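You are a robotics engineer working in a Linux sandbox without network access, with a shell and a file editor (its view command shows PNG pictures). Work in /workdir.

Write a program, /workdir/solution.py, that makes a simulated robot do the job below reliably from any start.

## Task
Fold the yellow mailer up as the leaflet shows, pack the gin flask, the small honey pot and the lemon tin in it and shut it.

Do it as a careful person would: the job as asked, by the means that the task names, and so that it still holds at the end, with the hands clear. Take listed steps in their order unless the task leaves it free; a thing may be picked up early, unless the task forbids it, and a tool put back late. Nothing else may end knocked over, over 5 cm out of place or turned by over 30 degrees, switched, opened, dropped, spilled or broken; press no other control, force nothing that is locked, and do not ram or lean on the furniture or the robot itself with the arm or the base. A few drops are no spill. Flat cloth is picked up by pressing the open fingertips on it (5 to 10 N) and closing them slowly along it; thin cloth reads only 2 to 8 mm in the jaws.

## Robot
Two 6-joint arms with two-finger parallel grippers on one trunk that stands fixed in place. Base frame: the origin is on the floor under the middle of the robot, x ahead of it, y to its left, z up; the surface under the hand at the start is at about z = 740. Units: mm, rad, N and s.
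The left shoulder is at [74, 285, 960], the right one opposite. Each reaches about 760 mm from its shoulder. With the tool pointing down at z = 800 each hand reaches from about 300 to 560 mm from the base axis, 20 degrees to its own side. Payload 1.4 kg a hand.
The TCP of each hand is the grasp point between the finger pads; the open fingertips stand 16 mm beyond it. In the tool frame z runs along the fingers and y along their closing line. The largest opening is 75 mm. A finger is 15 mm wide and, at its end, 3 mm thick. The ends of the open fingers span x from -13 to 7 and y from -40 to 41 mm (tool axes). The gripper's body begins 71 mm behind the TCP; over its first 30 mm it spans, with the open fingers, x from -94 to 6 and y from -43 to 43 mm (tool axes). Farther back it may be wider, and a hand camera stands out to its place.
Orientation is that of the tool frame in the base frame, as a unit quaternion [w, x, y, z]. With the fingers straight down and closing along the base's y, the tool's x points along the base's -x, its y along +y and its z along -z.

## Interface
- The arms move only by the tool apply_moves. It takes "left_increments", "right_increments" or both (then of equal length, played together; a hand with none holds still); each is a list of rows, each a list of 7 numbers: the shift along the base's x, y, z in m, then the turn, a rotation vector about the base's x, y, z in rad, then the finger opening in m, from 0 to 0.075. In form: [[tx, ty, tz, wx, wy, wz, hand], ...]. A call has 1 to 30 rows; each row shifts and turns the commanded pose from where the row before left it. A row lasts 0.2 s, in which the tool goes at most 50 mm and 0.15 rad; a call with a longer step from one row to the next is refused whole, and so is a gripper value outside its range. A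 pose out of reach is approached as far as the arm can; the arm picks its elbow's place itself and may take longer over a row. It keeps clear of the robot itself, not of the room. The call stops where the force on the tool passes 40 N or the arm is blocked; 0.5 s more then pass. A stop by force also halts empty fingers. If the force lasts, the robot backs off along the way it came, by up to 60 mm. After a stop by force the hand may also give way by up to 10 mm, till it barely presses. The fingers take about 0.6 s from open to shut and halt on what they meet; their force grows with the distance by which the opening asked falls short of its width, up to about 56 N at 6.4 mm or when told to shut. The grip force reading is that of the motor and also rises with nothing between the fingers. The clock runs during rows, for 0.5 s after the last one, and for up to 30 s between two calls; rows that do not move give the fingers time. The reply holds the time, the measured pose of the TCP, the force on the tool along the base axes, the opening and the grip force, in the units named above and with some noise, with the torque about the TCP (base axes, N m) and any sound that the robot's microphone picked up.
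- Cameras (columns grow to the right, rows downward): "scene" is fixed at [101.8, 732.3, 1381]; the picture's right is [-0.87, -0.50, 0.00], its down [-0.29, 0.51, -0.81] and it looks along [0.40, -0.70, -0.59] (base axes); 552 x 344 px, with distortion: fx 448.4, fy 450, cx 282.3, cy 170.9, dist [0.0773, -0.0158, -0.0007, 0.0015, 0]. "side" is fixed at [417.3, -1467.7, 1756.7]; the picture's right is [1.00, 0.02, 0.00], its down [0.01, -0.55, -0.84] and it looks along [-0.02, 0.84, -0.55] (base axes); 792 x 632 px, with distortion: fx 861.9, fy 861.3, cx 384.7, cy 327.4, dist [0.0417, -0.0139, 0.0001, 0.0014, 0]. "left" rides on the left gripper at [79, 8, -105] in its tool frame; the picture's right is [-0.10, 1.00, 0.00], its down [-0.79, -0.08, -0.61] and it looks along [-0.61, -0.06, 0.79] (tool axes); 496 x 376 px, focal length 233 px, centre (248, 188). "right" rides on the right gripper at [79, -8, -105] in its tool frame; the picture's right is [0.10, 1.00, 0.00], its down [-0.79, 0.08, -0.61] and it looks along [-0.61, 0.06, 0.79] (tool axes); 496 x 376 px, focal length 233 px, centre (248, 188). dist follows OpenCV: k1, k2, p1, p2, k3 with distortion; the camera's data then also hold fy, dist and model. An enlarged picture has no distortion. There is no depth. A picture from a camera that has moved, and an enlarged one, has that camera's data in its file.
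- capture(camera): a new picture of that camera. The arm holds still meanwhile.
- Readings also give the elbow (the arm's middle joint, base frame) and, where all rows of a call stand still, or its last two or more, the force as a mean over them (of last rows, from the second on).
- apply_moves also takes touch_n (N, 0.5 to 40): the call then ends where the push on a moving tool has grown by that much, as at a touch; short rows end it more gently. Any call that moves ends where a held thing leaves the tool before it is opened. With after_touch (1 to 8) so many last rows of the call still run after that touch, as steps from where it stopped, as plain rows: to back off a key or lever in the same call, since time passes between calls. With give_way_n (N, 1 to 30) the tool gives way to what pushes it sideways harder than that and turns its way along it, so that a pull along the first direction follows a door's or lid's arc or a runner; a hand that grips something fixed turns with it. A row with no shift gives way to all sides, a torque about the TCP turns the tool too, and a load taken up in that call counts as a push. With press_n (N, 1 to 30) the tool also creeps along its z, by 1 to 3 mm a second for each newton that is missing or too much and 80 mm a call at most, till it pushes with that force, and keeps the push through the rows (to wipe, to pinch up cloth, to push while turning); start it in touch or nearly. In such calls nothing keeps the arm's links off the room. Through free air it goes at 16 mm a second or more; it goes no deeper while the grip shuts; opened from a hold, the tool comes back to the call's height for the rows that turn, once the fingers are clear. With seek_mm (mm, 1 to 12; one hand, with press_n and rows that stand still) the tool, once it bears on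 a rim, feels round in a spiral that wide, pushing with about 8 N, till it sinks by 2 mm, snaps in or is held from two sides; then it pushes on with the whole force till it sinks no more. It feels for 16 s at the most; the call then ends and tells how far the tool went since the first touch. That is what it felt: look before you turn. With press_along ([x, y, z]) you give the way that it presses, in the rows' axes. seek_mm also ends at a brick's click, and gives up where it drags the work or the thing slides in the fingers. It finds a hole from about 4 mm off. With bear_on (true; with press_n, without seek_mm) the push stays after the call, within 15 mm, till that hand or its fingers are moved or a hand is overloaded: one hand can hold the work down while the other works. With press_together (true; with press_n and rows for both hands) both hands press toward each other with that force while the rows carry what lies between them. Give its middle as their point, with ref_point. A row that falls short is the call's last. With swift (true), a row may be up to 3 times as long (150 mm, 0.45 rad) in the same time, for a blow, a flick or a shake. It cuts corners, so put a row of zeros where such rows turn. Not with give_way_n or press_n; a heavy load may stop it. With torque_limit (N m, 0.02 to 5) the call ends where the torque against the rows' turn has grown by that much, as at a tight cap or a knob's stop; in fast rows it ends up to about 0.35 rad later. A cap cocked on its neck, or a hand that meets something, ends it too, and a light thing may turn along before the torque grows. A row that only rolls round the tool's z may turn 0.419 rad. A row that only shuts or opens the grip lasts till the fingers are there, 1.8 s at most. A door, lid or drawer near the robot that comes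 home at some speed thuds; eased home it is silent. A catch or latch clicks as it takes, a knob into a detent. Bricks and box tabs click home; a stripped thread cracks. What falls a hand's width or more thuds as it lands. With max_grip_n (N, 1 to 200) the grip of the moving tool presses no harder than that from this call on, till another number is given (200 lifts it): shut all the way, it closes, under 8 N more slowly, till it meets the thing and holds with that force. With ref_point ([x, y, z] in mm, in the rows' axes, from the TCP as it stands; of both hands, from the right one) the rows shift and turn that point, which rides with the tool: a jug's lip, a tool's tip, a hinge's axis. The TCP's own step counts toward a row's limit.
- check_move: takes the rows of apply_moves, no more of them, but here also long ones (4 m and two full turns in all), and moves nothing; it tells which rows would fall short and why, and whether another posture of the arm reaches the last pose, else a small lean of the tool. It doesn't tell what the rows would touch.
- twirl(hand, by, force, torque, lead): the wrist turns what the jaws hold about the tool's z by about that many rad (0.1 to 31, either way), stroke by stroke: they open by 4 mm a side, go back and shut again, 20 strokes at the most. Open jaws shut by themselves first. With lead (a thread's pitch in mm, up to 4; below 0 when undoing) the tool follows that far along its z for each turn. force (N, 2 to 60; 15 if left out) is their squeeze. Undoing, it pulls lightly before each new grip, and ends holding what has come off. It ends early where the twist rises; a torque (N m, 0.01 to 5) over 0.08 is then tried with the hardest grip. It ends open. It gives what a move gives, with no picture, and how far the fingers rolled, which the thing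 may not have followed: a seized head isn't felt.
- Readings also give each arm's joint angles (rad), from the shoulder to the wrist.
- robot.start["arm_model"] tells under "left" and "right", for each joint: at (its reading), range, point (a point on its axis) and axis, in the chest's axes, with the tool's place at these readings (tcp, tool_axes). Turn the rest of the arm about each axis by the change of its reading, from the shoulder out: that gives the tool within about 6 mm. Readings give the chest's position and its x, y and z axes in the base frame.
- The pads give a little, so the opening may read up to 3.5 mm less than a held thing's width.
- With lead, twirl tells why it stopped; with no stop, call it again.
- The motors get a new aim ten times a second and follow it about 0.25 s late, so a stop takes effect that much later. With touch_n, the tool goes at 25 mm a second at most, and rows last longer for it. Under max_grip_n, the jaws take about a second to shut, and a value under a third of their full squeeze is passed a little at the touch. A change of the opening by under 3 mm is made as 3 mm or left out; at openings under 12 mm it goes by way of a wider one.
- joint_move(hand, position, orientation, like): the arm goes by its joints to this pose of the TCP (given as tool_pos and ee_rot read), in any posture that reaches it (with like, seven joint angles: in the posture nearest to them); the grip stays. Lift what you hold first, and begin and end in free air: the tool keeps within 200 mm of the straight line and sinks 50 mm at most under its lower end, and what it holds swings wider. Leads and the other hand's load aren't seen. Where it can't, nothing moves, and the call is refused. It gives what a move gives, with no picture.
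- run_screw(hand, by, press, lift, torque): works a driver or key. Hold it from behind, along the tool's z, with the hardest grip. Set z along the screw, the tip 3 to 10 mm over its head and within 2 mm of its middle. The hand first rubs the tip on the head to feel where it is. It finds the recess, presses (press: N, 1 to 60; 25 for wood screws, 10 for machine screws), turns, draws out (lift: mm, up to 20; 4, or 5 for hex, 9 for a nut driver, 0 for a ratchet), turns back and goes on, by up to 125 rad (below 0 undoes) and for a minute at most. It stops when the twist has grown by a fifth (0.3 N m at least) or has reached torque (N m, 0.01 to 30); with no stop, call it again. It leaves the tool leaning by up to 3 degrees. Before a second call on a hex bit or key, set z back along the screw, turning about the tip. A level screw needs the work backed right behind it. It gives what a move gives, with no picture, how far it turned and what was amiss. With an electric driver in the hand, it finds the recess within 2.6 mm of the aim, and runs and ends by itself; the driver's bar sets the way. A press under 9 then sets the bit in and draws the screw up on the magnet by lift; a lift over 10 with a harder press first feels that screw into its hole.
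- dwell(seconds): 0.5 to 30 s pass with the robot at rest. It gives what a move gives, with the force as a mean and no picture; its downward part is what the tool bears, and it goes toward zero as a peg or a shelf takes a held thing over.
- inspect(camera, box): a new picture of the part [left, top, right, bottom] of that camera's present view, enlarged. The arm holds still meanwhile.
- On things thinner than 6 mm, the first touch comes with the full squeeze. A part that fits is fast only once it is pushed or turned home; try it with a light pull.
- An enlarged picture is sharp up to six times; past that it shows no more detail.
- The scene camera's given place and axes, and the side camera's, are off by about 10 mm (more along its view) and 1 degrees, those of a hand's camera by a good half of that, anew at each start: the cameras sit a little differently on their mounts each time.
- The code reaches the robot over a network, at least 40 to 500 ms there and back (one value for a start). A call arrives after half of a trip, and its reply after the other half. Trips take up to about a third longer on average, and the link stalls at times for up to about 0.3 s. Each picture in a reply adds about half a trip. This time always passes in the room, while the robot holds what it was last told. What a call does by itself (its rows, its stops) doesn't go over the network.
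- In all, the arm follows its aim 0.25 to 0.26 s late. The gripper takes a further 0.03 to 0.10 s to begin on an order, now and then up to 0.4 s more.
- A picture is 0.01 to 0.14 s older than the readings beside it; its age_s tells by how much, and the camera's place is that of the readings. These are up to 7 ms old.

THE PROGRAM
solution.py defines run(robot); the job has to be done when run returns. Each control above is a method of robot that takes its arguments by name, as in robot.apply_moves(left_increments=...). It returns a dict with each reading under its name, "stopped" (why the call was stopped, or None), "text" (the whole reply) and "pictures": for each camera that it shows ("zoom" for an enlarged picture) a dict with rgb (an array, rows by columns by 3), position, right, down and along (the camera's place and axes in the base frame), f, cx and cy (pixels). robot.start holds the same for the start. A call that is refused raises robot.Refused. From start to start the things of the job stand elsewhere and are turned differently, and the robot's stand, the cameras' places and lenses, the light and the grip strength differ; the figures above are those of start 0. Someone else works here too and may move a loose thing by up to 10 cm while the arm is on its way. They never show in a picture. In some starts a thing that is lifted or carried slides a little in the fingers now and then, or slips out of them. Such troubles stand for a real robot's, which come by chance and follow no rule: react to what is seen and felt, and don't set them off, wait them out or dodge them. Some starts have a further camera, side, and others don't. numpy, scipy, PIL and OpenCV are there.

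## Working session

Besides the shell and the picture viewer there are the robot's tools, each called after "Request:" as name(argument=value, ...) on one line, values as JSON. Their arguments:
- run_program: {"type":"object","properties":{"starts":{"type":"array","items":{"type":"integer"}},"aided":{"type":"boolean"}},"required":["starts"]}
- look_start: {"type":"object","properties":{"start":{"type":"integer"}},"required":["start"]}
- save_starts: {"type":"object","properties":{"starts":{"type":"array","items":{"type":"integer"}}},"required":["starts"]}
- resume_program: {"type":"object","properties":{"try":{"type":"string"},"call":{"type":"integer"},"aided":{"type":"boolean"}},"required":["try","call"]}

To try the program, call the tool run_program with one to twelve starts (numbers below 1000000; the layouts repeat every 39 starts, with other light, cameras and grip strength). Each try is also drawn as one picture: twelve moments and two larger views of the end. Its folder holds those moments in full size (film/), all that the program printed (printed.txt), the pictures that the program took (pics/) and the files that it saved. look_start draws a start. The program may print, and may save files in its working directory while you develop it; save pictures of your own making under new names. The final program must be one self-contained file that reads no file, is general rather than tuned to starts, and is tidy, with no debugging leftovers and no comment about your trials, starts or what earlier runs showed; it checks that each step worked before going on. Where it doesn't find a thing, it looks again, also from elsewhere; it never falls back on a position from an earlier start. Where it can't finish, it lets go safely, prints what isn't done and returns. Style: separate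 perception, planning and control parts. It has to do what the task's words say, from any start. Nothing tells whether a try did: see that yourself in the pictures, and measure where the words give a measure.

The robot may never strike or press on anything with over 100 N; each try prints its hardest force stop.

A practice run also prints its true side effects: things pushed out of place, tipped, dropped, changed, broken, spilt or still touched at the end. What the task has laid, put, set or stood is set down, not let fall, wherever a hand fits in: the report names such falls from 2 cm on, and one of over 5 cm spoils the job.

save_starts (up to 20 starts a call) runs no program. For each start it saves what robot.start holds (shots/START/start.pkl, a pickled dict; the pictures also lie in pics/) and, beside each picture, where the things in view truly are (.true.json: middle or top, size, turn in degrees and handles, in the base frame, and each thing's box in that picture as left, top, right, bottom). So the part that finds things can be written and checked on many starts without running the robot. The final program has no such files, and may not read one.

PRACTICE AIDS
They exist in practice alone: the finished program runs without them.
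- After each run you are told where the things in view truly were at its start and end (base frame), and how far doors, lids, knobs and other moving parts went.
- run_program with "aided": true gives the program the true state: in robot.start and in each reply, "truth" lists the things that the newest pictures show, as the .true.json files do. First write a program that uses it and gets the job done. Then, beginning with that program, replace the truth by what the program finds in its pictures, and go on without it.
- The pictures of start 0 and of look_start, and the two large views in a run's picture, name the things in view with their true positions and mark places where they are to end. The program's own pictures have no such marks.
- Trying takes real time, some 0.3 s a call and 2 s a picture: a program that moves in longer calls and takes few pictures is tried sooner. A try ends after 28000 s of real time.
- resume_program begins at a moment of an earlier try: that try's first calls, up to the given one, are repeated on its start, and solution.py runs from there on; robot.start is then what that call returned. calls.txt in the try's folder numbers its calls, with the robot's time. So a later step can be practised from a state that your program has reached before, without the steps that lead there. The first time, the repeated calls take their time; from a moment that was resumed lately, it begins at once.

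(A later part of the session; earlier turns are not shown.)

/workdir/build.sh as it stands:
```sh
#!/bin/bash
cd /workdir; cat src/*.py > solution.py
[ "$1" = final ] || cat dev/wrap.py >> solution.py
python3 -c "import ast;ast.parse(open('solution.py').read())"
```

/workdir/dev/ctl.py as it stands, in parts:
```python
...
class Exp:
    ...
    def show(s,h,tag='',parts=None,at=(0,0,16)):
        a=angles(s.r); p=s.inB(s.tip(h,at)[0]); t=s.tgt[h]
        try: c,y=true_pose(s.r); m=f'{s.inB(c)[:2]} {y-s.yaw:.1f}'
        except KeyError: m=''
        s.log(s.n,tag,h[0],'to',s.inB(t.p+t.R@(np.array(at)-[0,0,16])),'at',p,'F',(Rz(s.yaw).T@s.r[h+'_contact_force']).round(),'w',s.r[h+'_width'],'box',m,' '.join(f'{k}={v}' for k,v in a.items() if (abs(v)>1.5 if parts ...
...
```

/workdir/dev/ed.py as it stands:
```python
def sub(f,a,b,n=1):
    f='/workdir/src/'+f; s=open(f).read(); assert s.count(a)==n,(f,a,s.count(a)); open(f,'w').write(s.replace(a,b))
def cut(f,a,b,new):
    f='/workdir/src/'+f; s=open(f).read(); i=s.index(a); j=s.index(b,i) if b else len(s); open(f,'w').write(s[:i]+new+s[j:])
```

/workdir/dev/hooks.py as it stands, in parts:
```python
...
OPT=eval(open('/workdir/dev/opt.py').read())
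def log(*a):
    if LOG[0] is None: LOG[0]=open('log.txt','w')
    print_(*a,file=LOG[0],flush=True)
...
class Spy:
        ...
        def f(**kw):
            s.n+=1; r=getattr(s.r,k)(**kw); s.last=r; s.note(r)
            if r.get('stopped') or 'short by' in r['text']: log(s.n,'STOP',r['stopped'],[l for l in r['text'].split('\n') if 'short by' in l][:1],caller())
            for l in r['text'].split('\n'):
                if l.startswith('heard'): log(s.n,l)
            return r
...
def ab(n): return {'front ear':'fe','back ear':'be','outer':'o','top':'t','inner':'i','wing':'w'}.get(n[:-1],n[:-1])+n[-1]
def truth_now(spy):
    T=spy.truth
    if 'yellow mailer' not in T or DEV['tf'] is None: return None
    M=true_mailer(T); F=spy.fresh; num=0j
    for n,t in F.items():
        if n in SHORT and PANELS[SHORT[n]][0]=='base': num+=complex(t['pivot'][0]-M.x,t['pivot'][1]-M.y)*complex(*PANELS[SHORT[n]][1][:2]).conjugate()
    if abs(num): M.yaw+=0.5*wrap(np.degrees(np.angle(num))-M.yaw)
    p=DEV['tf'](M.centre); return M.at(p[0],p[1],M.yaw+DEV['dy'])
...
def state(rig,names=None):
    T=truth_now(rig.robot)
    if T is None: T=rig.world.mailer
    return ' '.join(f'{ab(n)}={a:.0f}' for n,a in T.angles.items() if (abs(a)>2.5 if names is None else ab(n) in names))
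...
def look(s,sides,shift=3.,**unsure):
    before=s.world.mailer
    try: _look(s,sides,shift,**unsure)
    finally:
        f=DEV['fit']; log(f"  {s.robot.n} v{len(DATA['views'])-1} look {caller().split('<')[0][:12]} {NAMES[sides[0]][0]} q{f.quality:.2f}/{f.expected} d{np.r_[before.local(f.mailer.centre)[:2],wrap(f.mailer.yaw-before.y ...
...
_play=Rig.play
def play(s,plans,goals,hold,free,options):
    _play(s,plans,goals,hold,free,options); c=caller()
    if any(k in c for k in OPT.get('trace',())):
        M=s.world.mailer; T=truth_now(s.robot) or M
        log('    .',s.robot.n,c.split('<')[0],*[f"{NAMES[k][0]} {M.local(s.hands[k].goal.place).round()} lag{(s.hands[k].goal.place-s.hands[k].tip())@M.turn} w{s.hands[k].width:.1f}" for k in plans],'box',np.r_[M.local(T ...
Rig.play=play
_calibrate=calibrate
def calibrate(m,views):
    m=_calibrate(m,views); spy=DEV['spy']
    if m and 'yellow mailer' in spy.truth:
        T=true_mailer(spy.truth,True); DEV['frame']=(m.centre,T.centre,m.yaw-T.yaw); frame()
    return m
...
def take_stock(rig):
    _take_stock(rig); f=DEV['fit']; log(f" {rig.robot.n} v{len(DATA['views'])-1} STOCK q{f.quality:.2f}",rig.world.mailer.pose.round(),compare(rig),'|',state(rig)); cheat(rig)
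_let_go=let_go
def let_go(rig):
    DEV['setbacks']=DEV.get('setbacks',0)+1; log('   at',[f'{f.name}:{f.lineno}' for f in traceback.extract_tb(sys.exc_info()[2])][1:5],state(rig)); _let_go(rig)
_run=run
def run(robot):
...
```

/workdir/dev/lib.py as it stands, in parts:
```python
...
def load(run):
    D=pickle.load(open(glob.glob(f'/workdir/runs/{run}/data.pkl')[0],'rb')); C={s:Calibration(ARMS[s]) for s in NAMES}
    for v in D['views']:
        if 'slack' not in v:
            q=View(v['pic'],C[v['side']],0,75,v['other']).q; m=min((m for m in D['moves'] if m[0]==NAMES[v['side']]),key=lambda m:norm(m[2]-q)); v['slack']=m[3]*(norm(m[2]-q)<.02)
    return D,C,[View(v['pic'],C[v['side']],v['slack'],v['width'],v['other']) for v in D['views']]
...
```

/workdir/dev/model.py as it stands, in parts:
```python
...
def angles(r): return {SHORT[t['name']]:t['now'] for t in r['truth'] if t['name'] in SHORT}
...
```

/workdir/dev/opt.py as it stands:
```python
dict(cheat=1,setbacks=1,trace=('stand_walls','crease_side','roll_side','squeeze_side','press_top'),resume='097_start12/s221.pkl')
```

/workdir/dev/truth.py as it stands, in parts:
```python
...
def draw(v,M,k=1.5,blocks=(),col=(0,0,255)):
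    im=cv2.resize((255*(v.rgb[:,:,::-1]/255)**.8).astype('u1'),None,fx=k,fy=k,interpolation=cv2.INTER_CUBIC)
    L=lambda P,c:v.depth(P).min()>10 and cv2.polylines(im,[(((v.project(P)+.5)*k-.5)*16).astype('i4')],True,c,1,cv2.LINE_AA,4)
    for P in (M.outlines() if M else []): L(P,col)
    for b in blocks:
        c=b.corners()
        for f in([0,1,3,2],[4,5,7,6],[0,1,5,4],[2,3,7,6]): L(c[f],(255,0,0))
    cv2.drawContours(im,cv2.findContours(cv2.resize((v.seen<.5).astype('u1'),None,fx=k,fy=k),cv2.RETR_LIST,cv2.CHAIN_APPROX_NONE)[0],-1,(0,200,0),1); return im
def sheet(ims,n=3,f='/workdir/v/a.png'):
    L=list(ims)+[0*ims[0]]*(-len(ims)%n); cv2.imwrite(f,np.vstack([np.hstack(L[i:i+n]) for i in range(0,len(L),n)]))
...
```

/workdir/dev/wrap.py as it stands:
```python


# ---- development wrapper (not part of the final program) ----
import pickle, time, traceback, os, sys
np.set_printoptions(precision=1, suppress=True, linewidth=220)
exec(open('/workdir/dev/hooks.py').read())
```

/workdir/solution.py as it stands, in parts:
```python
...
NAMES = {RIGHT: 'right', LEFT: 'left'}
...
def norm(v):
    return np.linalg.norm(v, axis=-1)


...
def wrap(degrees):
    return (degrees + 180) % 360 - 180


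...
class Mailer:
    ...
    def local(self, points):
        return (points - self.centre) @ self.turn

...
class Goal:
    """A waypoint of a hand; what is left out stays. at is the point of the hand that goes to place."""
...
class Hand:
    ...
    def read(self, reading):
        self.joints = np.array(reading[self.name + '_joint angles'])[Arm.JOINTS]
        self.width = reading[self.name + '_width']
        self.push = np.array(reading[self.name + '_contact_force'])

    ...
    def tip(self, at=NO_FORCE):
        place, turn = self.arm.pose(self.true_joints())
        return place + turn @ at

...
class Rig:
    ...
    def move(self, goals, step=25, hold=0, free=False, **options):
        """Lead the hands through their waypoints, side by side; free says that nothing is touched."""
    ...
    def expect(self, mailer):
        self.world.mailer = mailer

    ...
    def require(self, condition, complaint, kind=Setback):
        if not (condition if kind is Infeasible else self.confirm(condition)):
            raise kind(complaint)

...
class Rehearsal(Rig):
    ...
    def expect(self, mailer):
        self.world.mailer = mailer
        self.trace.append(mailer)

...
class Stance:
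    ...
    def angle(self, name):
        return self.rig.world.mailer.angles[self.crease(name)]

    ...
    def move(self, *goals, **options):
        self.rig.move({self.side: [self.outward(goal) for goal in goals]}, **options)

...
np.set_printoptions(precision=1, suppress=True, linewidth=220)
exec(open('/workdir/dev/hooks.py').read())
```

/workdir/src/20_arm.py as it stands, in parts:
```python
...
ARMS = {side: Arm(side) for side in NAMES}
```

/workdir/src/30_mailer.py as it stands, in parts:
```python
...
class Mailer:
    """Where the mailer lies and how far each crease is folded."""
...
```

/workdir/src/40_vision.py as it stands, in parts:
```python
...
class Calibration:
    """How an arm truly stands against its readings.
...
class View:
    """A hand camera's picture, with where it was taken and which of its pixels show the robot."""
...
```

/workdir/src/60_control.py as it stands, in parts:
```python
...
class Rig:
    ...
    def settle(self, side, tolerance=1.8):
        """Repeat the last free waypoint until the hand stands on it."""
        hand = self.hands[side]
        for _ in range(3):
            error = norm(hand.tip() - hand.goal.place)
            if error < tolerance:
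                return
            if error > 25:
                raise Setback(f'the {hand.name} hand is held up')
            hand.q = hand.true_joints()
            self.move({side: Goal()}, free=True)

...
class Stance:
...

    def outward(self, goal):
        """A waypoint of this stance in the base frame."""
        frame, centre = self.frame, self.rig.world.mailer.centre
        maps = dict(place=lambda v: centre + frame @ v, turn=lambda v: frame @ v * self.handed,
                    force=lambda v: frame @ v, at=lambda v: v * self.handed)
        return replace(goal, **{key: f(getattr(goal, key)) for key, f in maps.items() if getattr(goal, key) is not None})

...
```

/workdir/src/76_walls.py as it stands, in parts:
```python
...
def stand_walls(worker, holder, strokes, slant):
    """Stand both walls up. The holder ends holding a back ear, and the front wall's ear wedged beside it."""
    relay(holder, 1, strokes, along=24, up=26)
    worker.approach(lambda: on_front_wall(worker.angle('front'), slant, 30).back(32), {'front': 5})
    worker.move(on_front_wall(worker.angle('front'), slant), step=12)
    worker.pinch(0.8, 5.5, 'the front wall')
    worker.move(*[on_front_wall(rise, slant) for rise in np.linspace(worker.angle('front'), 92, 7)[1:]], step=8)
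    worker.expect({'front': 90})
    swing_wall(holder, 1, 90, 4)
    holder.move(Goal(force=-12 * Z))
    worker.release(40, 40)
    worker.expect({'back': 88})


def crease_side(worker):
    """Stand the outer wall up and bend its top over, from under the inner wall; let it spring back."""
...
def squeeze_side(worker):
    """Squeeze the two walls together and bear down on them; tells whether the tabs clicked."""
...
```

```bash
cd /workdir; grep -h "grab(\|stroke(\|F=" runs/068*/solution.py | tail -8 | cut -c1-260; python3 - <<'E'
s=open('/workdir/dev/hooks.py').read()
i=s.index("def play(s,plans"); j=s.index("Rig.play=play")
s=s[:i]+'''def play(s,plans,goals,hold,free,options):
    _play(s,plans,goals,hold,free,options); st=[f for f in traceback.extract_stack()[::-1] if f.name in globals() and f.name not in('play','together')]
    if any(f.name==OPT.get('stop') for f in st): raise Enough
    if st[0].name in OPT.get('trace',()) and not free:
        M=s.world.mailer; T=truth_now(s.robot) or M; old=DEV.setdefault('ang',{}); ch={n:a for n,a in T.angles.items() if abs(a-old.get(n,0))>=1.5}; old.update(ch)
        box=np.r_[M.local(T.centre)[:2],wrap(T.yaw-M.yaw)]; mv=norm(box-old.get('box',0))>2
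        if mv: old['box']=box
        I=lambda v:','.join('%.0f'%a for a in v)
        log('  .',s.robot.n,st[0].name[:8],*[f"{NAMES[k][0]} {I(M.local(s.hands[k].tip()))} lag {I((s.hands[k].goal.place-s.hands[k].tip())@M.turn)} w{s.hands[k].width:.1f}" for k in plans],'box '+I(box) if mv else '',*[f'{ab(n)}={a:.0f}' for n,a in ch.items()])
        if OPT.get('shot')==s.robot.n: pass
'''+s[j:]
open('/workdir/dev/hooks.py','w').write(s)
exec(open('/workdir/dev/ed.py').read())
sub('76_walls.py','''    holder.move(Goal(force=-12 * Z))
''','''    holder.move(Goal(force=-14 * Z))
    for grip in (20, 14, 10, 7, 5, 3):
        holder.move(Goal(), hold=4, max_grip_n=grip)
    holder.move(Goal(), hold=2, max_grip_n=200)
''')
sub('76_walls.py','''    worker.expect({'back': 88})
''','''    worker.expect({'back': 88})
    worker.look({'front': 12})
    worker.rig.require(worker.angle('front') > 80, 'the front wall did not stay up')
''')
sub('76_walls.py',"along=24, up=26","along=27, up=26")
E
echo "dict(cheat=1,setbacks=1,trace=('stand_walls','swing_wall'),stop='crease_side',resume='097_start12/s221.pkl')" > dev/opt.py; ./build.sh
```

```text
    stroke(R,1,-47,3,(405,-5,-90)); th=e.A['back']
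    grab(L,1,th,50-(88-th),24,26); drop(R,40); e.sync(); f=e.A['front']; G=lambda *a,**k: wallgrip(R,*a,**k)
    stroke(L,1,90-e.A['back'],4); L.go(W(F=(0,0,-12))); e.show('left','90',P)
```

Request:
resume_program(try="097_start12", call=221, aided=true)

```text
start 12: the program ran to its end; ended at 640 s after 45 calls; force stops 0; side effects: none; picture: runs/099_start12/film.png
truly, at the start (base frame, mm): yellow mailer middle [394.0, 69.0, 741.0], turned -101.0 degrees; gin flask middle [431.0, 491.0, 751.0], turned -18.0 degrees; yellow mailer inside top [398.0, 69.0, 743.0], turned -101.0 degrees; small honey pot middle [466.0, -341.0, 756.0], turned 50.0 degrees; lemon tin middle [426.0, -219.0, 749.0], turned -16.0 degrees; yellow mailer right inner wall middle [360.0, -114.0, 741.0], turned to 0.0 degrees (shut 90.0, open 0.0); yellow mailer right wall top middle [366.0, -83.0, 741.0], turned to 0.0 degrees (shut 90.0, open 0.0); yellow mailer right outer wall middle [372.0, -51.0, 741.0], turned to -0.0 degrees (shut 90.0, open 0.0); yellow mailer right back ear middle [453.0, -57.0, 741.0], turned to 0.0 degrees (shut 90.0, open 0.0); yellow mailer right front ear middle [293.0, -27.0, 741.0], turned to -0.0 degrees (shut 90.0, open 0.0); yellow mailer left front ear middle [335.0, 196.0, 741.0], turned to -0.0 degrees (shut 90.0, open 0.0); yellow mailer front wall middle [313.0, 85.0, 741.0], turned to -0.0 degrees (shut 90.0, open 0.0); yellow mailer left outer wall middle [417.0, 190.0, 741.0], turned to -0.0 degrees (shut 90.0, open 0.0); yellow mailer left wall top middle [423.0, 222.0, 741.0], turned to 0.0 degrees (shut 90.0, open 0.0); yellow mailer right lid wing middle [537.0, -63.0, 741.0], turned to 0.0 degrees (shut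 90.0, open 0.0); yellow mailer left inner wall middle [429.0, 253.0, 741.0], turned to 0.0 degrees (shut 90.0, open 0.0)
truly, at the end (base frame, mm): yellow mailer middle [307.0, 90.0, 779.0], turned -88.0 degrees; gin flask middle [431.0, 491.0, 751.0], turned -18.0 degrees; yellow mailer inside top [311.0, 90.0, 777.0], turned -88.0 degrees; small honey pot middle [466.0, -341.0, 756.0], turned 50.0 degrees; lemon tin middle [361.0, -386.0, 749.0], turned -16.0 degrees; yellow mailer left front ear middle [285.0, 185.0, 845.0], turned to 75.5 degrees (shut 90.0, open 0.0); yellow mailer front wall middle [266.0, 88.0, 844.0], turned to 42.1 degrees (shut 90.0, open 0.0); yellow mailer left outer wall middle [303.0, 212.0, 779.0], turned to 0.0 degrees (shut 90.0, open 0.0); yellow mailer left wall top middle [303.0, 244.0, 780.0], turned to 15.1 degrees (shut 90.0, open 0.0); yellow mailer left inner wall middle [308.0, 275.0, 786.0], turned to 1.4 degrees (shut 90.0, open 0.0); yellow mailer left back ear middle [371.0, 182.0, 766.0], turned to 88.7 degrees (shut 90.0, open 0.0); yellow mailer right inner wall middle [321.0, -95.0, 786.0], turned to 2.9 degrees (shut 90.0, open 0.0); yellow mailer right front ear middle [292.0, -1.0, 845.0], turned to 89.0 degrees (shut 90.0, open 0.0); yellow mailer back wall middle [376.0, 92.0, 742.0], turned to 43.2 degrees (shut 90.0, open 0.0); yellow mailer right wall top middle [313.0, -65.0, 780.0], turned to 14.7 degrees (shut 90.0, open 0.0); yellow mailer left lid wing middle [454.0, 198.0, 742.0], turned to 0.1 degrees (shut 90.0, open 0.0)
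truly, parts that move: yellow mailer right inner wall turns from 90 (shut) to 0 (open) degrees: 0 at the start, 0 to 2.9 on the way, 2.9 at the end; yellow mailer right wall top turns from 90 (shut) to 0 (open) degrees: 0 at the start, 0 to 14.7 on the way, 14.7 at the end; yellow mailer right outer wall turns from 90 (shut) to 0 (open) degrees: -0 at the start, -0 to 0.2 on the way, -0 at the end; yellow mailer right back ear turns from 90 (shut) to 0 (open) degrees: 0 at the start, 0 to 89.9 on the way, 89.6 at the end; yellow mailer right front ear turns from 90 (shut) to 0 (open) degrees: -0 at the start, -0 to 89 on the way, 89 at the end; yellow mailer left front ear turns from 90 (shut) to 0 (open) degrees: -0 at the start, -0 to 89.9 on the way, 75.5 at the end; yellow mailer front wall turns from 90 (shut) to 0 (open) degrees: -0 at the start, -0 to 91.3 on the way, 42.1 at the end; yellow mailer left outer wall turns from 90 (shut) to 0 (open) degrees: -0 at the start, -0 to 0.3 on the way, 0 at the end
```

```bash
cd /workdir; cut -c1-150 runs/099_start12/log.txt | head -40
```

```text
221 DO lock_first_side s=1 s=[(45, 43), (52, 90)] s=25 0.3s
  224 v0 look pinch_ear:18 r q0.94/124 d[-0.5  2.9  0.1] err[-0.6  2.6  0.1] 
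  . 229 swing_wa r 91,56,32 lag -1,2,2 w1.9 box 3,-5,-0 front=45 back=43 feR=89 beR=90 tR=15 iR=3 feL=90 beL=95 tL=15
  232 v1 look pinch_ear:18 l q0.98/60 d[ 4.1 -2.5 -0.1] err[1.5 3.1 0.1] 
  240 v2 look stand_walls: r q0.92/117 d[-2.6 -1.5 -0.2] err[-1.1  1.7 -0. ] 
  . 243 stand_wa r 56,-85,29 lag -1,2,0 w31.0 box 1,-2,0 beL=90
  . 244 stand_wa r 55,-83,31 lag -0,-1,-2 w2.4 
  . 245 stand_wa r 57,-53,45 lag -2,0,-3 w2.4  front=91
  . 246 swing_wa l -87,29,27 lag 1,2,-0 w1.9  back=90
  . 247 stand_wa l -87,26,23 lag 2,4,3 w1.9 
  . 248 stand_wa l -86,26,23 lag 1,4,4 w2.5 
  . 249 stand_wa l -87,25,21 lag 2,5,5 w2.7  back=92
  . 250 stand_wa l -87,25,21 lag 2,5,5 w2.7 
  . 251 stand_wa l -87,24,17 lag 2,6,9 w3.0 
  . 252 stand_wa l -87,24,16 lag 2,6,10 w2.9 
  . 253 stand_wa l -87,24,16 lag 2,6,10 w2.9 
  . 254 stand_wa l -86,23,15 lag 1,7,11 w2.1 
  . 255 stand_wa r 57,-57,41 lag -2,5,1 w40.5  front=68
  . 256 stand_wa r 71,-53,79 lag 1,2,-0 w40.4  front=54
  257 v3 look stand_walls: r q0.95/100 d[ 0.9 -0.3 -0.1] err[ 0.8  0.3 -0.3] 
PRINT Setback while trying to lock the first side: the front wall did not stay up.
   at ['lock_first_side:2013', 'stand_walls:1937', 'require:1483'] front=54 back=92 feR=89 beR=90 tR=15 iR=3 feL=90 beL=91 tL=15
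 266 v5 STOCK q0.29 [ 365.   63. -156.] err[ 36.6  60.6 -70. ] front=0/42 back=17/43 tR=0/15 iR=14/3 feL=19/76 beL=0/89 tL=0/15 wL=72/0 | front=42 bac
END calls 266 cpu 2 clock None
```

```bash
cd /workdir; cat >> dev/lib.py <<'E'
def views_of(run):
    D=pickle.load(open(glob.glob(f'/workdir/runs/{run}*/data.pkl')[0],'rb')); V=[]
    for d in D['views']:
        c=Calibration(ARMS[d['side']]); c.value=d['cal']; v=View({**d['pic'],'rgb':cv2.imdecode(d['pic']['rgb'],1)},c,d['slack'],d['width'],d['other'])
        v.T=d['T'] and Mailer(*d['T']); v.M=d['M'] and Mailer(*d['M']); v.d=d; V.append(v)
    return V
E
cat > dev/show.py <<'E'
# show.py run k i j ... : views with the true (t) or believed (m) outline or none (n)
exec(open('/workdir/dev/lib.py').read())
V=views_of(sys.argv[1]); k=float(sys.argv[2][1:]); I=list(map(int,sys.argv[3:]))
sheet([draw(V[i],{'t':V[i].T,'m':V[i].M,'n':None}[sys.argv[2][0]],k) for i in I],min(len(I),int(1500//(496*k))))
E
python3 dev/show.py 099 t1.5 1 3; ls runs/099_start12/film
```

```text
00_555s.png
01_555s.png
02_585s.png
03_585s.png
04_585s.png
05_585s.png
06_616s.png
07_616s.png
08_616s.png
09_616s.png
10_640s.png
11_640s.png
```

View /workdir/v/a.png

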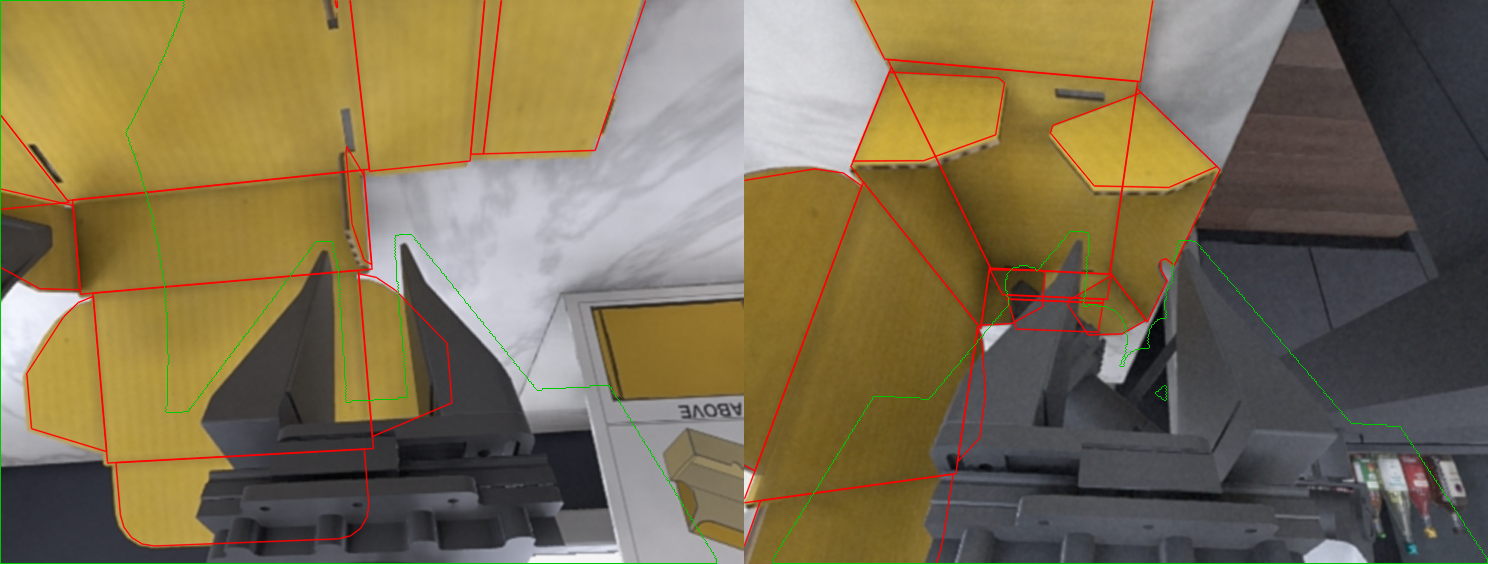

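```bash
cd /workdir; cat runs/068*/log.txt 2>/dev/null | head -14 | cut -c1-260; ls runs/068*/ runs/068*/pics | head -30; grep -n "def look" -A10 dev/ctl.py | cut -c1-240
```

```text
1 swing r to [82.5 61.  32.2] at [88.8 53.4 32.3] F [  5. -10.   4.] w 2.1 box [0. 0.] 0.0 beR=95.6 back=44.0
   box [398.   -8.  741.5] -88.0608401077803
  settle [2.5, 3.1, 3.9] 2.3
7 pinch l to [-90.8  53.2  35.4] at [-91.5  52.3  36.9] F [-1. -2. -0.] w 2.1 box [-1.  1.] 0.1 beL=89.4 back=43.9 [r beR/f1:-15,14=-1]
  settle [1.2] 1.2
12 pinch r to [ 55.  -83.3  30.1] at [ 53.1 -82.6  31.2] F [ 2. -2.  3.] w 2.3 box [0. 0.] -0.1 beL=89.2 front=44.9 back=43.5 feL=87.1
13 up r to [ 55.7 -54.8  42. ] at [ 52.2 -53.3  45.7] F [ 1. -6.  2.] w 2.3 box [0. 0.] 0.0 beL=89.3 front=88.5 feL=87.1 back=45.9
14 swing l to [-91.5  29.2  22.2] at [-93.9  25.6  20.3] F [-0.  2.  6.] w 2.1 box [0. 0.] 0.0 beL=89.0 back=86.8 [l feL/f-1:3,35=0] [r front/f1:3,14=-1]
   box [403.  -10.  741.5] -86.04070402238693
15 90 l to [-91.5  29.2  22.2] at [-94.3  24.   19. ] F [-0.  1. 14.] w 2.1 box [0. 0.] 0.2 beL=89.0 feL=86.8 front=89.5 back=86.9
18 alone l to [-91.5  29.2  22.2] at [-94.3  23.9  18.8] F [-0.  2. 14.] w 2.1 box [0. 0.] 0.2 beL=89.0 feL=86.7 back=86.9 front=89.6
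MARK H call 18
  settle [2.9, 5.1, 3.4] 2.2
23 under r to [184.7   0.1  27.2] at [186.5   0.3  25.8] F [ 2.  2. -2.] w 44.4 box [0. 0.] 0.0 inR=-0.2 topR=16.5 outR=0.7 back=87.0 [l feL/f-1:3,35=-2 beL/f-1:3,14=-3]
runs/068_start0/:
A.pkl
B.pkl
H.pkl
calls.txt
film
film.png
hist.pkl
log.txt
nearR.pkl
pics
printed.txt
solution.py

runs/068_start0/pics:
182_zoom.json
182_zoom.png
198_zoom.json
198_zoom.png
209_zoom.json
209_zoom.png
210_zoom.json
210_zoom.png
215_zoom.json
215_zoom.png
220_zoom.json
220_zoom.png
102:    def look(s,cam='side',at=(0,0,20),half=130):
103-        if cam in('left','right') and half<100:
104-            sg=1 if cam=='right' else -1; d=np.array(at)-[79,-8*sg,-105]; z=d@[-.61,.06*sg,.79]; u=248+233*(d@[.1*sg,1,0])/z; v=188+233*(d@[-.79,.08*sg,-.61])/z; k=233*half/z
105-            r=s.robot.inspect(camera=cam,box=[u-k*1.32,v-k,u+k*1.32,v+k]); p=r['pictures']['zoom']
106-        elif cam in('left','right'): r=s.robot.capture(camera=cam); p=r['pictures'][cam]
107-        elif half is None: r=s.robot.capture(camera=cam); p=r['pictures'][cam]
108-        else:
109-            p0=s.st['pictures'][cam]; P=s.B(*at); c=proj(p0,P); h=half*p0['f']/((P-p0['position'])@p0['along']); a=p0['rgb'].shape[1]/p0['rgb'].shape[0]
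110-            r=s.robot.inspect(camera=cam,box=[float(x) for x in(c[0]-h*a,c[1]-h,c[0]+h*a,c[1]+h)]); p=r['pictures']['zoom']
111-        s.r={**s.r,**r}; s.n+=1; s.A.update(angles(s.r))
112-        im=cv2.resize((255*(p['rgb'][:,:,::-1]/255.)**0.8).astype('u1'),(440,330),interpolation=cv2.INTER_AREA); cv2.putText(im,str(s.n),(5,20),0,0.7,(0,0,255),2)
```

```bash
cd /workdir; python3 - <<'E'
exec(open('/workdir/dev/ed.py').read())
sub('76_walls.py','''    for grip in (20, 14, 10, 7, 5, 3):
        holder.move(Goal(), hold=4, max_grip_n=grip)
''','''    holder.move(Goal(), hold=5, max_grip_n=6)
''')
sub('76_walls.py',"along=27, up=26","along=32, up=37")
E
echo "dict(cheat=1,setbacks=1,trace=('stand_walls','swing_wall','crease_side','follow','roll_side','squeeze_side','press_top'),until='lock the second side',resume='097_start12/s221.pkl')" > dev/opt.py
python3 - <<'E'
exec(open('/workdir/dev/ed.py').read())
sub('76_walls.py','''    for _ in range(3):
        if squeeze_side(worker):
            break
''','''    worker.rig.require(worker.lag() < 14, 'the inner wall did not roll over')
    for _ in range(3):
        if squeeze_side(worker):
            break
''')
sub('60_control.py','''    def outward(self, goal):''','''    def lag(self):
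        """How far the hand is from its last waypoint."""
        return norm(self.hand.goal.place - self.hand.tip())

    def outward(self, goal):''')
sub('76_walls.py',"worker.rig.require(worker.lag() < 14,","worker.rig.require(worker.lag() < 20,")
s=open('/workdir/dev/hooks.py').read()
s=s.replace("state(rig)); _let_go(rig)","state(rig))\n    if DEV['setbacks']>=OPT.get('setbacks',99) and OPT.get('freeze'): raise Enough\n    _let_go(rig)")
open('/workdir/dev/hooks.py','w').write(s)
E
./build.sh
```

```text
(no output)
```

Request:
resume_program(try="097_start12", call=221, aided=true)

```text
start 12: the program ran to its end; ended at 672 s after 58 calls; force stops 0; side effects: none; picture: runs/100_start12/film.png
truly, at the start (base frame, mm): yellow mailer middle [394.0, 69.0, 741.0], turned -101.0 degrees; gin flask middle [431.0, 491.0, 751.0], turned -18.0 degrees; yellow mailer inside top [398.0, 69.0, 743.0], turned -101.0 degrees; small honey pot middle [466.0, -341.0, 756.0], turned 50.0 degrees; lemon tin middle [426.0, -219.0, 749.0], turned -16.0 degrees; yellow mailer right inner wall middle [360.0, -114.0, 741.0], turned to 0.0 degrees (shut 90.0, open 0.0); yellow mailer right wall top middle [366.0, -83.0, 741.0], turned to 0.0 degrees (shut 90.0, open 0.0); yellow mailer right outer wall middle [372.0, -51.0, 741.0], turned to -0.0 degrees (shut 90.0, open 0.0); yellow mailer right back ear middle [453.0, -57.0, 741.0], turned to 0.0 degrees (shut 90.0, open 0.0); yellow mailer right front ear middle [293.0, -27.0, 741.0], turned to -0.0 degrees (shut 90.0, open 0.0); yellow mailer left front ear middle [335.0, 196.0, 741.0], turned to -0.0 degrees (shut 90.0, open 0.0); yellow mailer front wall middle [313.0, 85.0, 741.0], turned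 to -0.0 degrees (shut 90.0, open 0.0); yellow mailer left outer wall middle [417.0, 190.0, 741.0], turned to -0.0 degrees (shut 90.0, open 0.0); yellow mailer left wall top middle [423.0, 222.0, 741.0], turned to 0.0 degrees (shut 90.0, open 0.0); yellow mailer right lid wing middle [537.0, -63.0, 741.0], turned to 0.0 degrees (shut 90.0, open 0.0); yellow mailer left inner wall middle [429.0, 253.0, 741.0], turned to 0.0 degrees (shut 90.0, open 0.0)
truly, at the end (base frame, mm): yellow mailer middle [378.0, 5.0, 741.0], turned -86.0 degrees; gin flask middle [431.0, 491.0, 751.0], turned -18.0 degrees; yellow mailer inside top [382.0, 5.0, 743.0], turned -86.0 degrees; small honey pot middle [466.0, -341.0, 756.0], turned 50.0 degrees; lemon tin middle [361.0, -386.0, 749.0], turned -16.0 degrees; yellow mailer right inner wall middle [387.0, -124.0, 816.0], turned to 36.9 degrees (shut 90.0, open 0.0); yellow mailer right wall top middle [387.0, -131.0, 785.0], turned to 25.3 degrees (shut 90.0, open 0.0); yellow mailer left front ear middle [313.0, 96.0, 777.0], turned to 75.4 degrees (shut 90.0, open 0.0); yellow mailer right front ear middle [325.0, -89.0, 778.0], turned to 90.2 degrees (shut 90.0, open 0.0); yellow mailer left inner wall middle [366.0, 189.0, 751.0], turned to 1.4 degrees (shut 90.0, open 0.0); yellow mailer left back ear middle [430.0, 98.0, 778.0], turned to 89.9 degrees (shut 90.0, open 0.0); yellow mailer left wall top middle [368.0, 159.0, 742.0], turned to 15.1 degrees (shut 90.0, open 0.0); yellow mailer right outer wall middle [386.0, -109.0, 762.0], turned to 44.4 degrees (shut 90.0, open 0.0); yellow mailer left outer wall middle [370.0, 127.0, 742.0], turned to 0.0 degrees (shut 90.0, open 0.0); yellow mailer left lid wing middle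 [506.0, 116.0, 817.0], turned to 0.1 degrees (shut 90.0, open 0.0); yellow mailer right back ear middle [442.0, -82.0, 778.0], turned to 89.6 degrees (shut 90.0, open 0.0)
truly, parts that move: yellow mailer right inner wall turns from 90 (shut) to 0 (open) degrees: 0 at the start, 0 to 76.1 on the way, 36.9 at the end; yellow mailer right wall top turns from 90 (shut) to 0 (open) degrees: 0 at the start, 0 to 50.4 on the way, 25.3 at the end; yellow mailer right outer wall turns from 90 (shut) to 0 (open) degrees: -0 at the start, -0 to 85.5 on the way, 44.4 at the end; yellow mailer right back ear turns from 90 (shut) to 0 (open) degrees: 0 at the start, 0 to 89.7 on the way, 89.6 at the end; yellow mailer right front ear turns from 90 (shut) to 0 (open) degrees: -0 at the start, -0 to 90.4 on the way, 90.2 at the end; yellow mailer left front ear turns from 90 (shut) to 0 (open) degrees: -0 at the start, -0 to 90.7 on the way, 75.4 at the end; yellow mailer front wall turns from 90 (shut) to 0 (open) degrees: -0 at the start, -0 to 91.8 on the way, 41.9 at the end; yellow mailer left outer wall turns from 90 (shut) to 0 (open) degrees: -0 at the start, -0 to 1 on the way, 0 at the end
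```

```bash
cd /workdir; cut -c1-130 runs/100_start12/log.txt | head -55
```

```text
221 DO lock_first_side s=1 s=[(45, 43), (52, 90)] s=25 0.3s
  224 v0 look pinch_ear:18 r q0.94/123 d[-0.6  2.8  0.1] err[-0.6  2.5  0.1] 
  . 229 swing_wa r 90,59,35 lag 0,-1,-1 w1.9 box 1,-3,-0 front=45 back=43 feR=89 beR=90 tR=15 iR=3 feL=90 beL=95 tL=15
  232 v1 look pinch_ear:18 l q0.00/0 d[0. 0. 0.] err[-0.6  2.5  0.1] 
  240 v2 look stand_walls: r q0.89/117 d[-0.7 -1.1 -0.1] err[-1.3  1.4  0. ] 
  . 243 stand_wa r 56,-84,30 lag -1,1,-0 w31.0  beL=90
  . 244 stand_wa r 56,-82,30 lag -1,-1,-1 w2.4 
  . 245 stand_wa r 57,-53,44 lag -2,1,-2 w2.4  front=91
  . 246 swing_wa l -86,18,32 lag 0,2,-1 w1.9  back=90
  . 247 stand_wa l -85,14,28 lag -1,5,3 w1.9 
  . 248 stand_wa l -88,11,20 lag 2,8,11 w2.9  back=92
  . 249 stand_wa l -87,10,20 lag 1,9,11 w2.1 
  . 250 stand_wa r 56,-54,41 lag -1,2,1 w40.4 
  . 251 stand_wa r 72,-52,79 lag -0,1,-1 w40.4 
  252 v3 look stand_walls: r q0.94/96 d[ 3.1 -2.2  0.2] err[ 1.8 -0.8  0.2] 
  255 v4 look crease_side: r q0.92/102 d[-0.9  4.1  2.2] err[0.9 3.3 2.5] front=91/52
  . 258 crease_s r 185,-0,28 lag -1,0,-1 w44.4 box -1,-3,-2 front=52
  . 259 crease_s r 169,-2,60 lag -2,2,1 w44.5  oR=10 tR=26 iR=9
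  . 260 crease_s r 149,-2,83 lag -4,2,1 w44.5  oR=22 tR=33 iR=12
  . 261 crease_s r 118,-1,100 lag -0,1,-1 w44.5  oR=39 tR=40 iR=15
  . 262 crease_s r 79,1,106 lag -0,-0,-0 w44.5  oR=67 iR=13 wR=-2
  . 263 crease_s r 48,2,95 lag -8,-2,1 w44.5  lid=-4 oR=81 tR=50 iR=17 wR=-4
  . 264 crease_s r 41,2,81 lag -10,-2,-3 w44.5  lid=-6 oR=82 tR=47 iR=41
  . 265 crease_s r 39,2,71 lag -11,-2,-13 w44.4  oR=86 tR=24 iR=76
  . 266 crease_s r 132,-6,87 lag -1,6,8 w44.4  oR=84 tR=38 iR=57
  . 267 crease_s r 152,-25,127 lag 0,-1,-2 w44.4 
  269 v5 look roll_side:19 r q0.32/57 d[0.  1.2 0.7] err[0.9 3.3 2.5] oR=46/84 tR=45/38
PRINT Setback while trying to lock the first side: the mailer is not as expected.
   at ['lock_first_side:2020', 'roll_side:1972', 'approach:1614', 'look:1603'] front=52 back=92 lid=-6 feR=90 beR=90 oR=84 tR=38 i
273 STOP None ["left hand out of reach, approached as far as the arm can: row 5 (row 5: the arm would meet the robot's body; short
 279 v7 STOCK q0.39 [381.  -1. -86.] err[14.6  4.6 -1.4] beR=81/90 oR=63/44 tR=42/25 iR=3/37 feL=0/75 beL=41/90 tL=31/15 | front=4
END calls 279 cpu 2 clock None
```

```bash
cd /workdir; sed -n '246,258p' runs/100_start12/calls.txt; python3 - <<'E'
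exec(open('/workdir/dev/lib.py').read())
V=views_of('100'); v=V[3]
im=cv2.resize((255*(V[0].rgb[150:330,170:350,::-1]/255)**.55).astype('u1'),None,fx=3.5,fy=3.5,interpolation=cv2.INTER_CUBIC)
im2=cv2.resize((255*(V[4].rgb[0:376,60:436,::-1]/255)**.7).astype('u1'),(630,630),interpolation=cv2.INTER_CUBIC)
sheet([im,im2],2)
E
```

```text
246 605.5 s apply_moves
247 606.5 s apply_moves
248 608.3 s apply_moves
249 609.5 s apply_moves
250 610.8 s apply_moves
251 611.8 s apply_moves
252 611.9 s capture
253 618.6 s apply_moves
254 625.2 s apply_moves
255 625.2 s capture
256 626.3 s apply_moves
257 627.0 s apply_moves
258 628.6 s apply_moves
```

View /workdir/v/a.png

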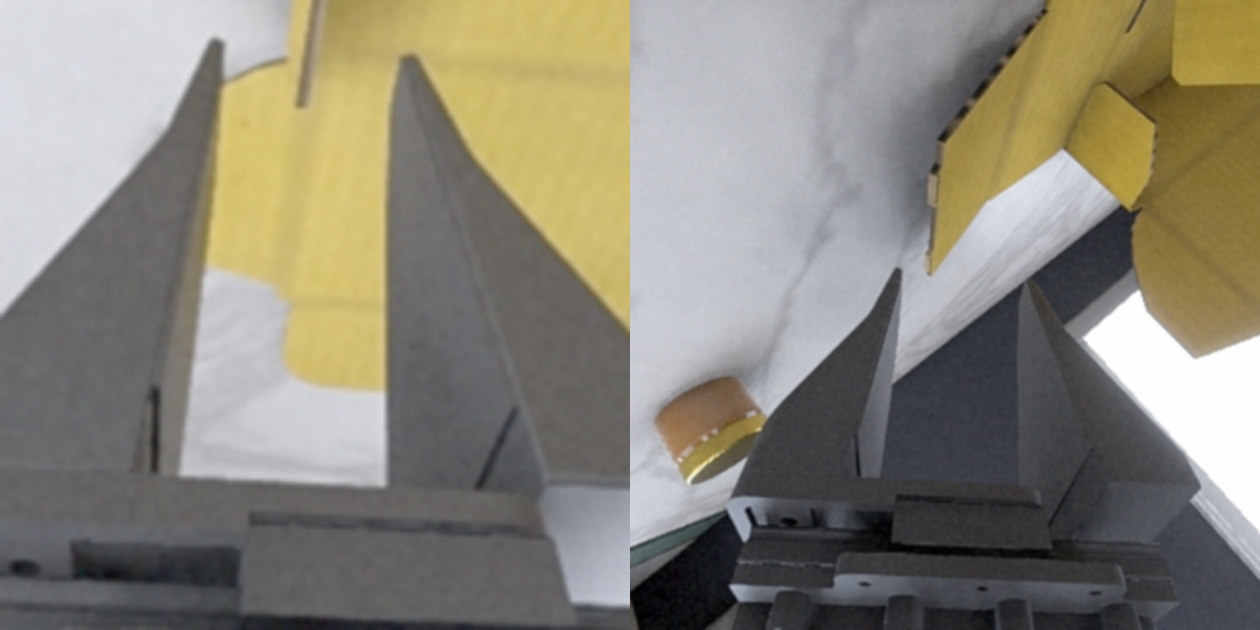

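```bash
cd /workdir; cat > dev/extra.py <<'E'
def crease_side(worker):
    r=worker.rig.robot
    for i in range(8):
        r.dwell(seconds=2); T=truth_now(r); log('dwell',*['%.1f'%T.angles[n] for n in('front','back','front earL','back earL')],r.last['left_width'])
    raise Enough
E
sed -i 's|^_run=run|if OPT.get("extra"): exec(open("/workdir/dev/extra.py").read())\n_run=run|' dev/hooks.py
echo "dict(cheat=1,extra=1,setbacks=1,freeze=1,trace=('stand_walls',),resume='097_start12/s221.pkl')" > dev/opt.py; ./build.sh
```

```text
(no output)
```

Request:
resume_program(try="097_start12", call=221, aided=true)

```text
start 12: the program ran to its end; ended at 555 s after 0 calls; force stops 0; side effects: none; picture: runs/101_start12/film.png
truly, at the start (base frame, mm): yellow mailer middle [394.0, 69.0, 741.0], turned -101.0 degrees; gin flask middle [431.0, 491.0, 751.0], turned -18.0 degrees; yellow mailer inside top [398.0, 69.0, 743.0], turned -101.0 degrees; small honey pot middle [466.0, -341.0, 756.0], turned 50.0 degrees; lemon tin middle [426.0, -219.0, 749.0], turned -16.0 degrees; yellow mailer right inner wall middle [360.0, -114.0, 741.0], turned to 0.0 degrees (shut 90.0, open 0.0); yellow mailer right wall top middle [366.0, -83.0, 741.0], turned to 0.0 degrees (shut 90.0, open 0.0); yellow mailer right outer wall middle [372.0, -51.0, 741.0], turned to -0.0 degrees (shut 90.0, open 0.0); yellow mailer right back ear middle [453.0, -57.0, 741.0], turned to 0.0 degrees (shut 90.0, open 0.0); yellow mailer right front ear middle [293.0, -27.0, 741.0], turned to -0.0 degrees (shut 90.0, open 0.0); yellow mailer left front ear middle [335.0, 196.0, 741.0], turned to -0.0 degrees (shut 90.0, open 0.0); yellow mailer front wall middle [313.0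, 85.0, 741.0], turned to -0.0 degrees (shut 90.0, open 0.0); yellow mailer left outer wall middle [417.0, 190.0, 741.0], turned to -0.0 degrees (shut 90.0, open 0.0); yellow mailer left wall top middle [423.0, 222.0, 741.0], turned to 0.0 degrees (shut 90.0, open 0.0); yellow mailer right lid wing middle [537.0, -63.0, 741.0], turned to 0.0 degrees (shut 90.0, open 0.0); yellow mailer left inner wall middle [429.0, 253.0, 741.0], turned to 0.0 degrees (shut 90.0, open 0.0)
truly, at the end (base frame, mm): yellow mailer middle [411.0, -4.0, 742.0], turned -91.0 degrees; gin flask middle [431.0, 491.0, 751.0], turned -18.0 degrees; yellow mailer inside top [415.0, -4.0, 743.0], turned -91.0 degrees; small honey pot middle [466.0, -341.0, 756.0], turned 50.0 degrees; lemon tin middle [361.0, -386.0, 749.0], turned -16.0 degrees; yellow mailer left front ear middle [356.0, 87.0, 778.0], turned to 89.9 degrees (shut 90.0, open 0.0); yellow mailer right front ear middle [353.0, -94.0, 778.0], turned to 89.0 degrees (shut 90.0, open 0.0); yellow mailer left inner wall middle [414.0, 181.0, 752.0], turned to 1.3 degrees (shut 90.0, open 0.0); yellow mailer right inner wall middle [408.0, -189.0, 752.0], turned to 2.9 degrees (shut 90.0, open 0.0); yellow mailer left wall top middle [414.0, 151.0, 743.0], turned to 15.1 degrees (shut 90.0, open 0.0); yellow mailer right wall top middle [409.0, -159.0, 743.0], turned to 14.7 degrees (shut 90.0, open 0.0); yellow mailer left outer wall middle [413.0, 118.0, 742.0], turned to 0.2 degrees (shut 90.0, open 0.0); yellow mailer right outer wall middle [409.0, -127.0, 742.0], turned to 0.2 degrees (shut 90.0, open 0.0); yellow mailer left back ear middle [494.0, 82.0, 765.0], turned to 95.2 degrees (shut 90.0, open 0.0); yellow mailer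 front wall middle [337.0, -3.0, 762.0], turned to 45.4 degrees (shut 90.0, open 0.0); yellow mailer right back ear middle [491.0, -96.0, 765.0], turned to 89.3 degrees (shut 90.0, open 0.0)
truly, parts that move: yellow mailer right inner wall turns from 90 (shut) to 0 (open) degrees: 0 at the start, 0 to 2.9 on the way, 2.9 at the end; yellow mailer right wall top turns from 90 (shut) to 0 (open) degrees: 0 at the start, 0 to 14.7 on the way, 14.7 at the end; yellow mailer right outer wall turns from 90 (shut) to 0 (open) degrees: -0 at the start, -0 to 0.2 on the way, 0.2 at the end; yellow mailer right back ear turns from 90 (shut) to 0 (open) degrees: 0 at the start, 0 to 89.3 on the way, 89.3 at the end; yellow mailer right front ear turns from 90 (shut) to 0 (open) degrees: -0 at the start, -0 to 89 on the way, 89 at the end; yellow mailer left front ear turns from 90 (shut) to 0 (open) degrees: -0 at the start, -0 to 89.9 on the way, 89.9 at the end; yellow mailer front wall turns from 90 (shut) to 0 (open) degrees: -0 at the start, -0 to 45.4 on the way, 45.4 at the end; yellow mailer left outer wall turns from 90 (shut) to 0 (open) degrees: -0 at the start, -0 to 0.2 on the way, 0.2 at the end
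```

```bash
cd /workdir; cut -c1-130 runs/101_start12/log.txt | tail -17
```

```text
  File "solution.py", line 2122, in plan_work
    here = first_feasible(rig, work.ways)
  File "solution.py", line 2108, in first_feasible
    return next((way for way in ways if Rehearsal(rig, pose, things).passes(way)), None)
  File "solution.py", line 2108, in <genexpr>
    return next((way for way in ways if Rehearsal(rig, pose, things).passes(way)), None)
                                        ~~~~~~~~~~~~~~~~~~~~~~~~~~~~~~~~~~~^^^^^
  File "solution.py", line 1516, in passes
    skill(self)
    ~~~~~^^^^^^
  File "solution.py", line 2019, in lock_first_side
    crease_side(worker)
    ~~~~~~~~~~~^^^^^^^^
  File "<string>", line 2, in crease_side
AttributeError: 'Rehearsal' object has no attribute 'robot'

END calls 221 cpu 0 clock 555.3
```

```bash
cd /workdir; cat > dev/extra.py <<'E'
_cs=crease_side
def crease_side(worker):
    if type(worker.rig) is Rig:
        r=worker.rig.robot
        for i in range(8):
            r.dwell(seconds=2); T=truth_now(r); log('dwell',*['%.1f'%T.angles[n] for n in('front','back','front earL','back earL')],r.last['left_width'])
        if T.angles['front']<80: raise Enough
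    _cs(worker)
E
echo "dict(cheat=1,extra=1,setbacks=1,freeze=1,trace=('stand_walls','crease_side','follow','roll_side'),until='lock the second side',resume='097_start12/s221.pkl')" > dev/opt.py; ./build.sh
```

```text
(no output)
```

Request:
resume_program(try="097_start12", call=221, aided=true)

```text
start 12: the program ran to its end; ended at 633 s after 39 calls; force stops 0; side effects: kit box left back ear is still touched; picture: runs/102_start12/film.png
truly, at the start (base frame, mm): yellow mailer middle [394.0, 69.0, 741.0], turned -101.0 degrees; gin flask middle [431.0, 491.0, 751.0], turned -18.0 degrees; yellow mailer inside top [398.0, 69.0, 743.0], turned -101.0 degrees; small honey pot middle [466.0, -341.0, 756.0], turned 50.0 degrees; lemon tin middle [426.0, -219.0, 749.0], turned -16.0 degrees; yellow mailer right inner wall middle [360.0, -114.0, 741.0], turned to 0.0 degrees (shut 90.0, open 0.0); yellow mailer right wall top middle [366.0, -83.0, 741.0], turned to 0.0 degrees (shut 90.0, open 0.0); yellow mailer right outer wall middle [372.0, -51.0, 741.0], turned to -0.0 degrees (shut 90.0, open 0.0); yellow mailer right back ear middle [453.0, -57.0, 741.0], turned to 0.0 degrees (shut 90.0, open 0.0); yellow mailer right front ear middle [293.0, -27.0, 741.0], turned to -0.0 degrees (shut 90.0, open 0.0); yellow mailer left front ear middle [335.0, 196.0, 741.0], turned to -0.0 degrees (shut 90.0, open 0.0); yellow mailer front wall middle [313.0, 85.0, 741.0], turned to -0.0 degrees (shut 90.0, open 0.0); yellow mailer left outer wall middle [417.0, 190.0, 741.0], turned to -0.0 degrees (shut 90.0, open 0.0); yellow mailer left wall top middle [423.0, 222.0, 741.0], turned to 0.0 degrees (shut 90.0, open 0.0); yellow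 mailer right lid wing middle [537.0, -63.0, 741.0], turned to 0.0 degrees (shut 90.0, open 0.0); yellow mailer left inner wall middle [429.0, 253.0, 741.0], turned to 0.0 degrees (shut 90.0, open 0.0)
truly, at the end (base frame, mm): yellow mailer middle [411.0, -3.0, 741.0], turned -91.0 degrees; gin flask middle [431.0, 491.0, 751.0], turned -18.0 degrees; yellow mailer inside top [415.0, -3.0, 743.0], turned -91.0 degrees; small honey pot middle [466.0, -341.0, 756.0], turned 50.0 degrees; lemon tin middle [361.0, -386.0, 749.0], turned -16.0 degrees; yellow mailer left back ear middle [443.0, 86.0, 769.0], turned to 90.4 degrees (shut 90.0, open 0.0); yellow mailer left outer wall middle [414.0, 119.0, 742.0], turned to 0.1 degrees (shut 90.0, open 0.0); yellow mailer right front ear middle [358.0, -93.0, 778.0], turned to 89.0 degrees (shut 90.0, open 0.0); yellow mailer left front ear middle [361.0, 87.0, 778.0], turned to 90.7 degrees (shut 90.0, open 0.0); yellow mailer left wall top middle [414.0, 151.0, 743.0], turned to 15.1 degrees (shut 90.0, open 0.0); yellow mailer left lid wing middle [464.0, 99.0, 853.0], turned to 0.1 degrees (shut 90.0, open 0.0); yellow mailer left inner wall middle [415.0, 182.0, 752.0], turned to 1.4 degrees (shut 90.0, open 0.0); yellow mailer back wall middle [465.0, -4.0, 771.0], turned to 91.5 degrees (shut 90.0, open 0.0); yellow mailer right back ear middle [439.0, -94.0, 769.0], turned to 89.5 degrees (shut 90.0, open 0.0); yellow mailer right lid wing middle [461.0, -107.0, 853.0], turned to 0.1 degrees (shut 90.0, open 0.0); yellow mailer front wall middle [340.0, -2.0, 764.0], turned to 52.1 degrees (shut 90.0, open 0.0)
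truly, parts that move: yellow mailer right inner wall turns from 90 (shut) to 0 (open) degrees: 0 at the start, 0 to 2.9 on the way, 2.9 at the end; yellow mailer right wall top turns from 90 (shut) to 0 (open) degrees: 0 at the start, 0 to 14.7 on the way, 14.7 at the end; yellow mailer right outer wall turns from 90 (shut) to 0 (open) degrees: -0 at the start, -0 to 0.2 on the way, 0.2 at the end; yellow mailer right back ear turns from 90 (shut) to 0 (open) degrees: 0 at the start, 0 to 89.8 on the way, 89.5 at the end; yellow mailer right front ear turns from 90 (shut) to 0 (open) degrees: -0 at the start, -0 to 89 on the way, 89 at the end; yellow mailer left front ear turns from 90 (shut) to 0 (open) degrees: -0 at the start, -0 to 90.7 on the way, 90.7 at the end; yellow mailer front wall turns from 90 (shut) to 0 (open) degrees: -0 at the start, -0 to 91.2 on the way, 52.1 at the end; yellow mailer left outer wall turns from 90 (shut) to 0 (open) degrees: -0 at the start, -0 to 0.2 on the way, 0.1 at the end
```

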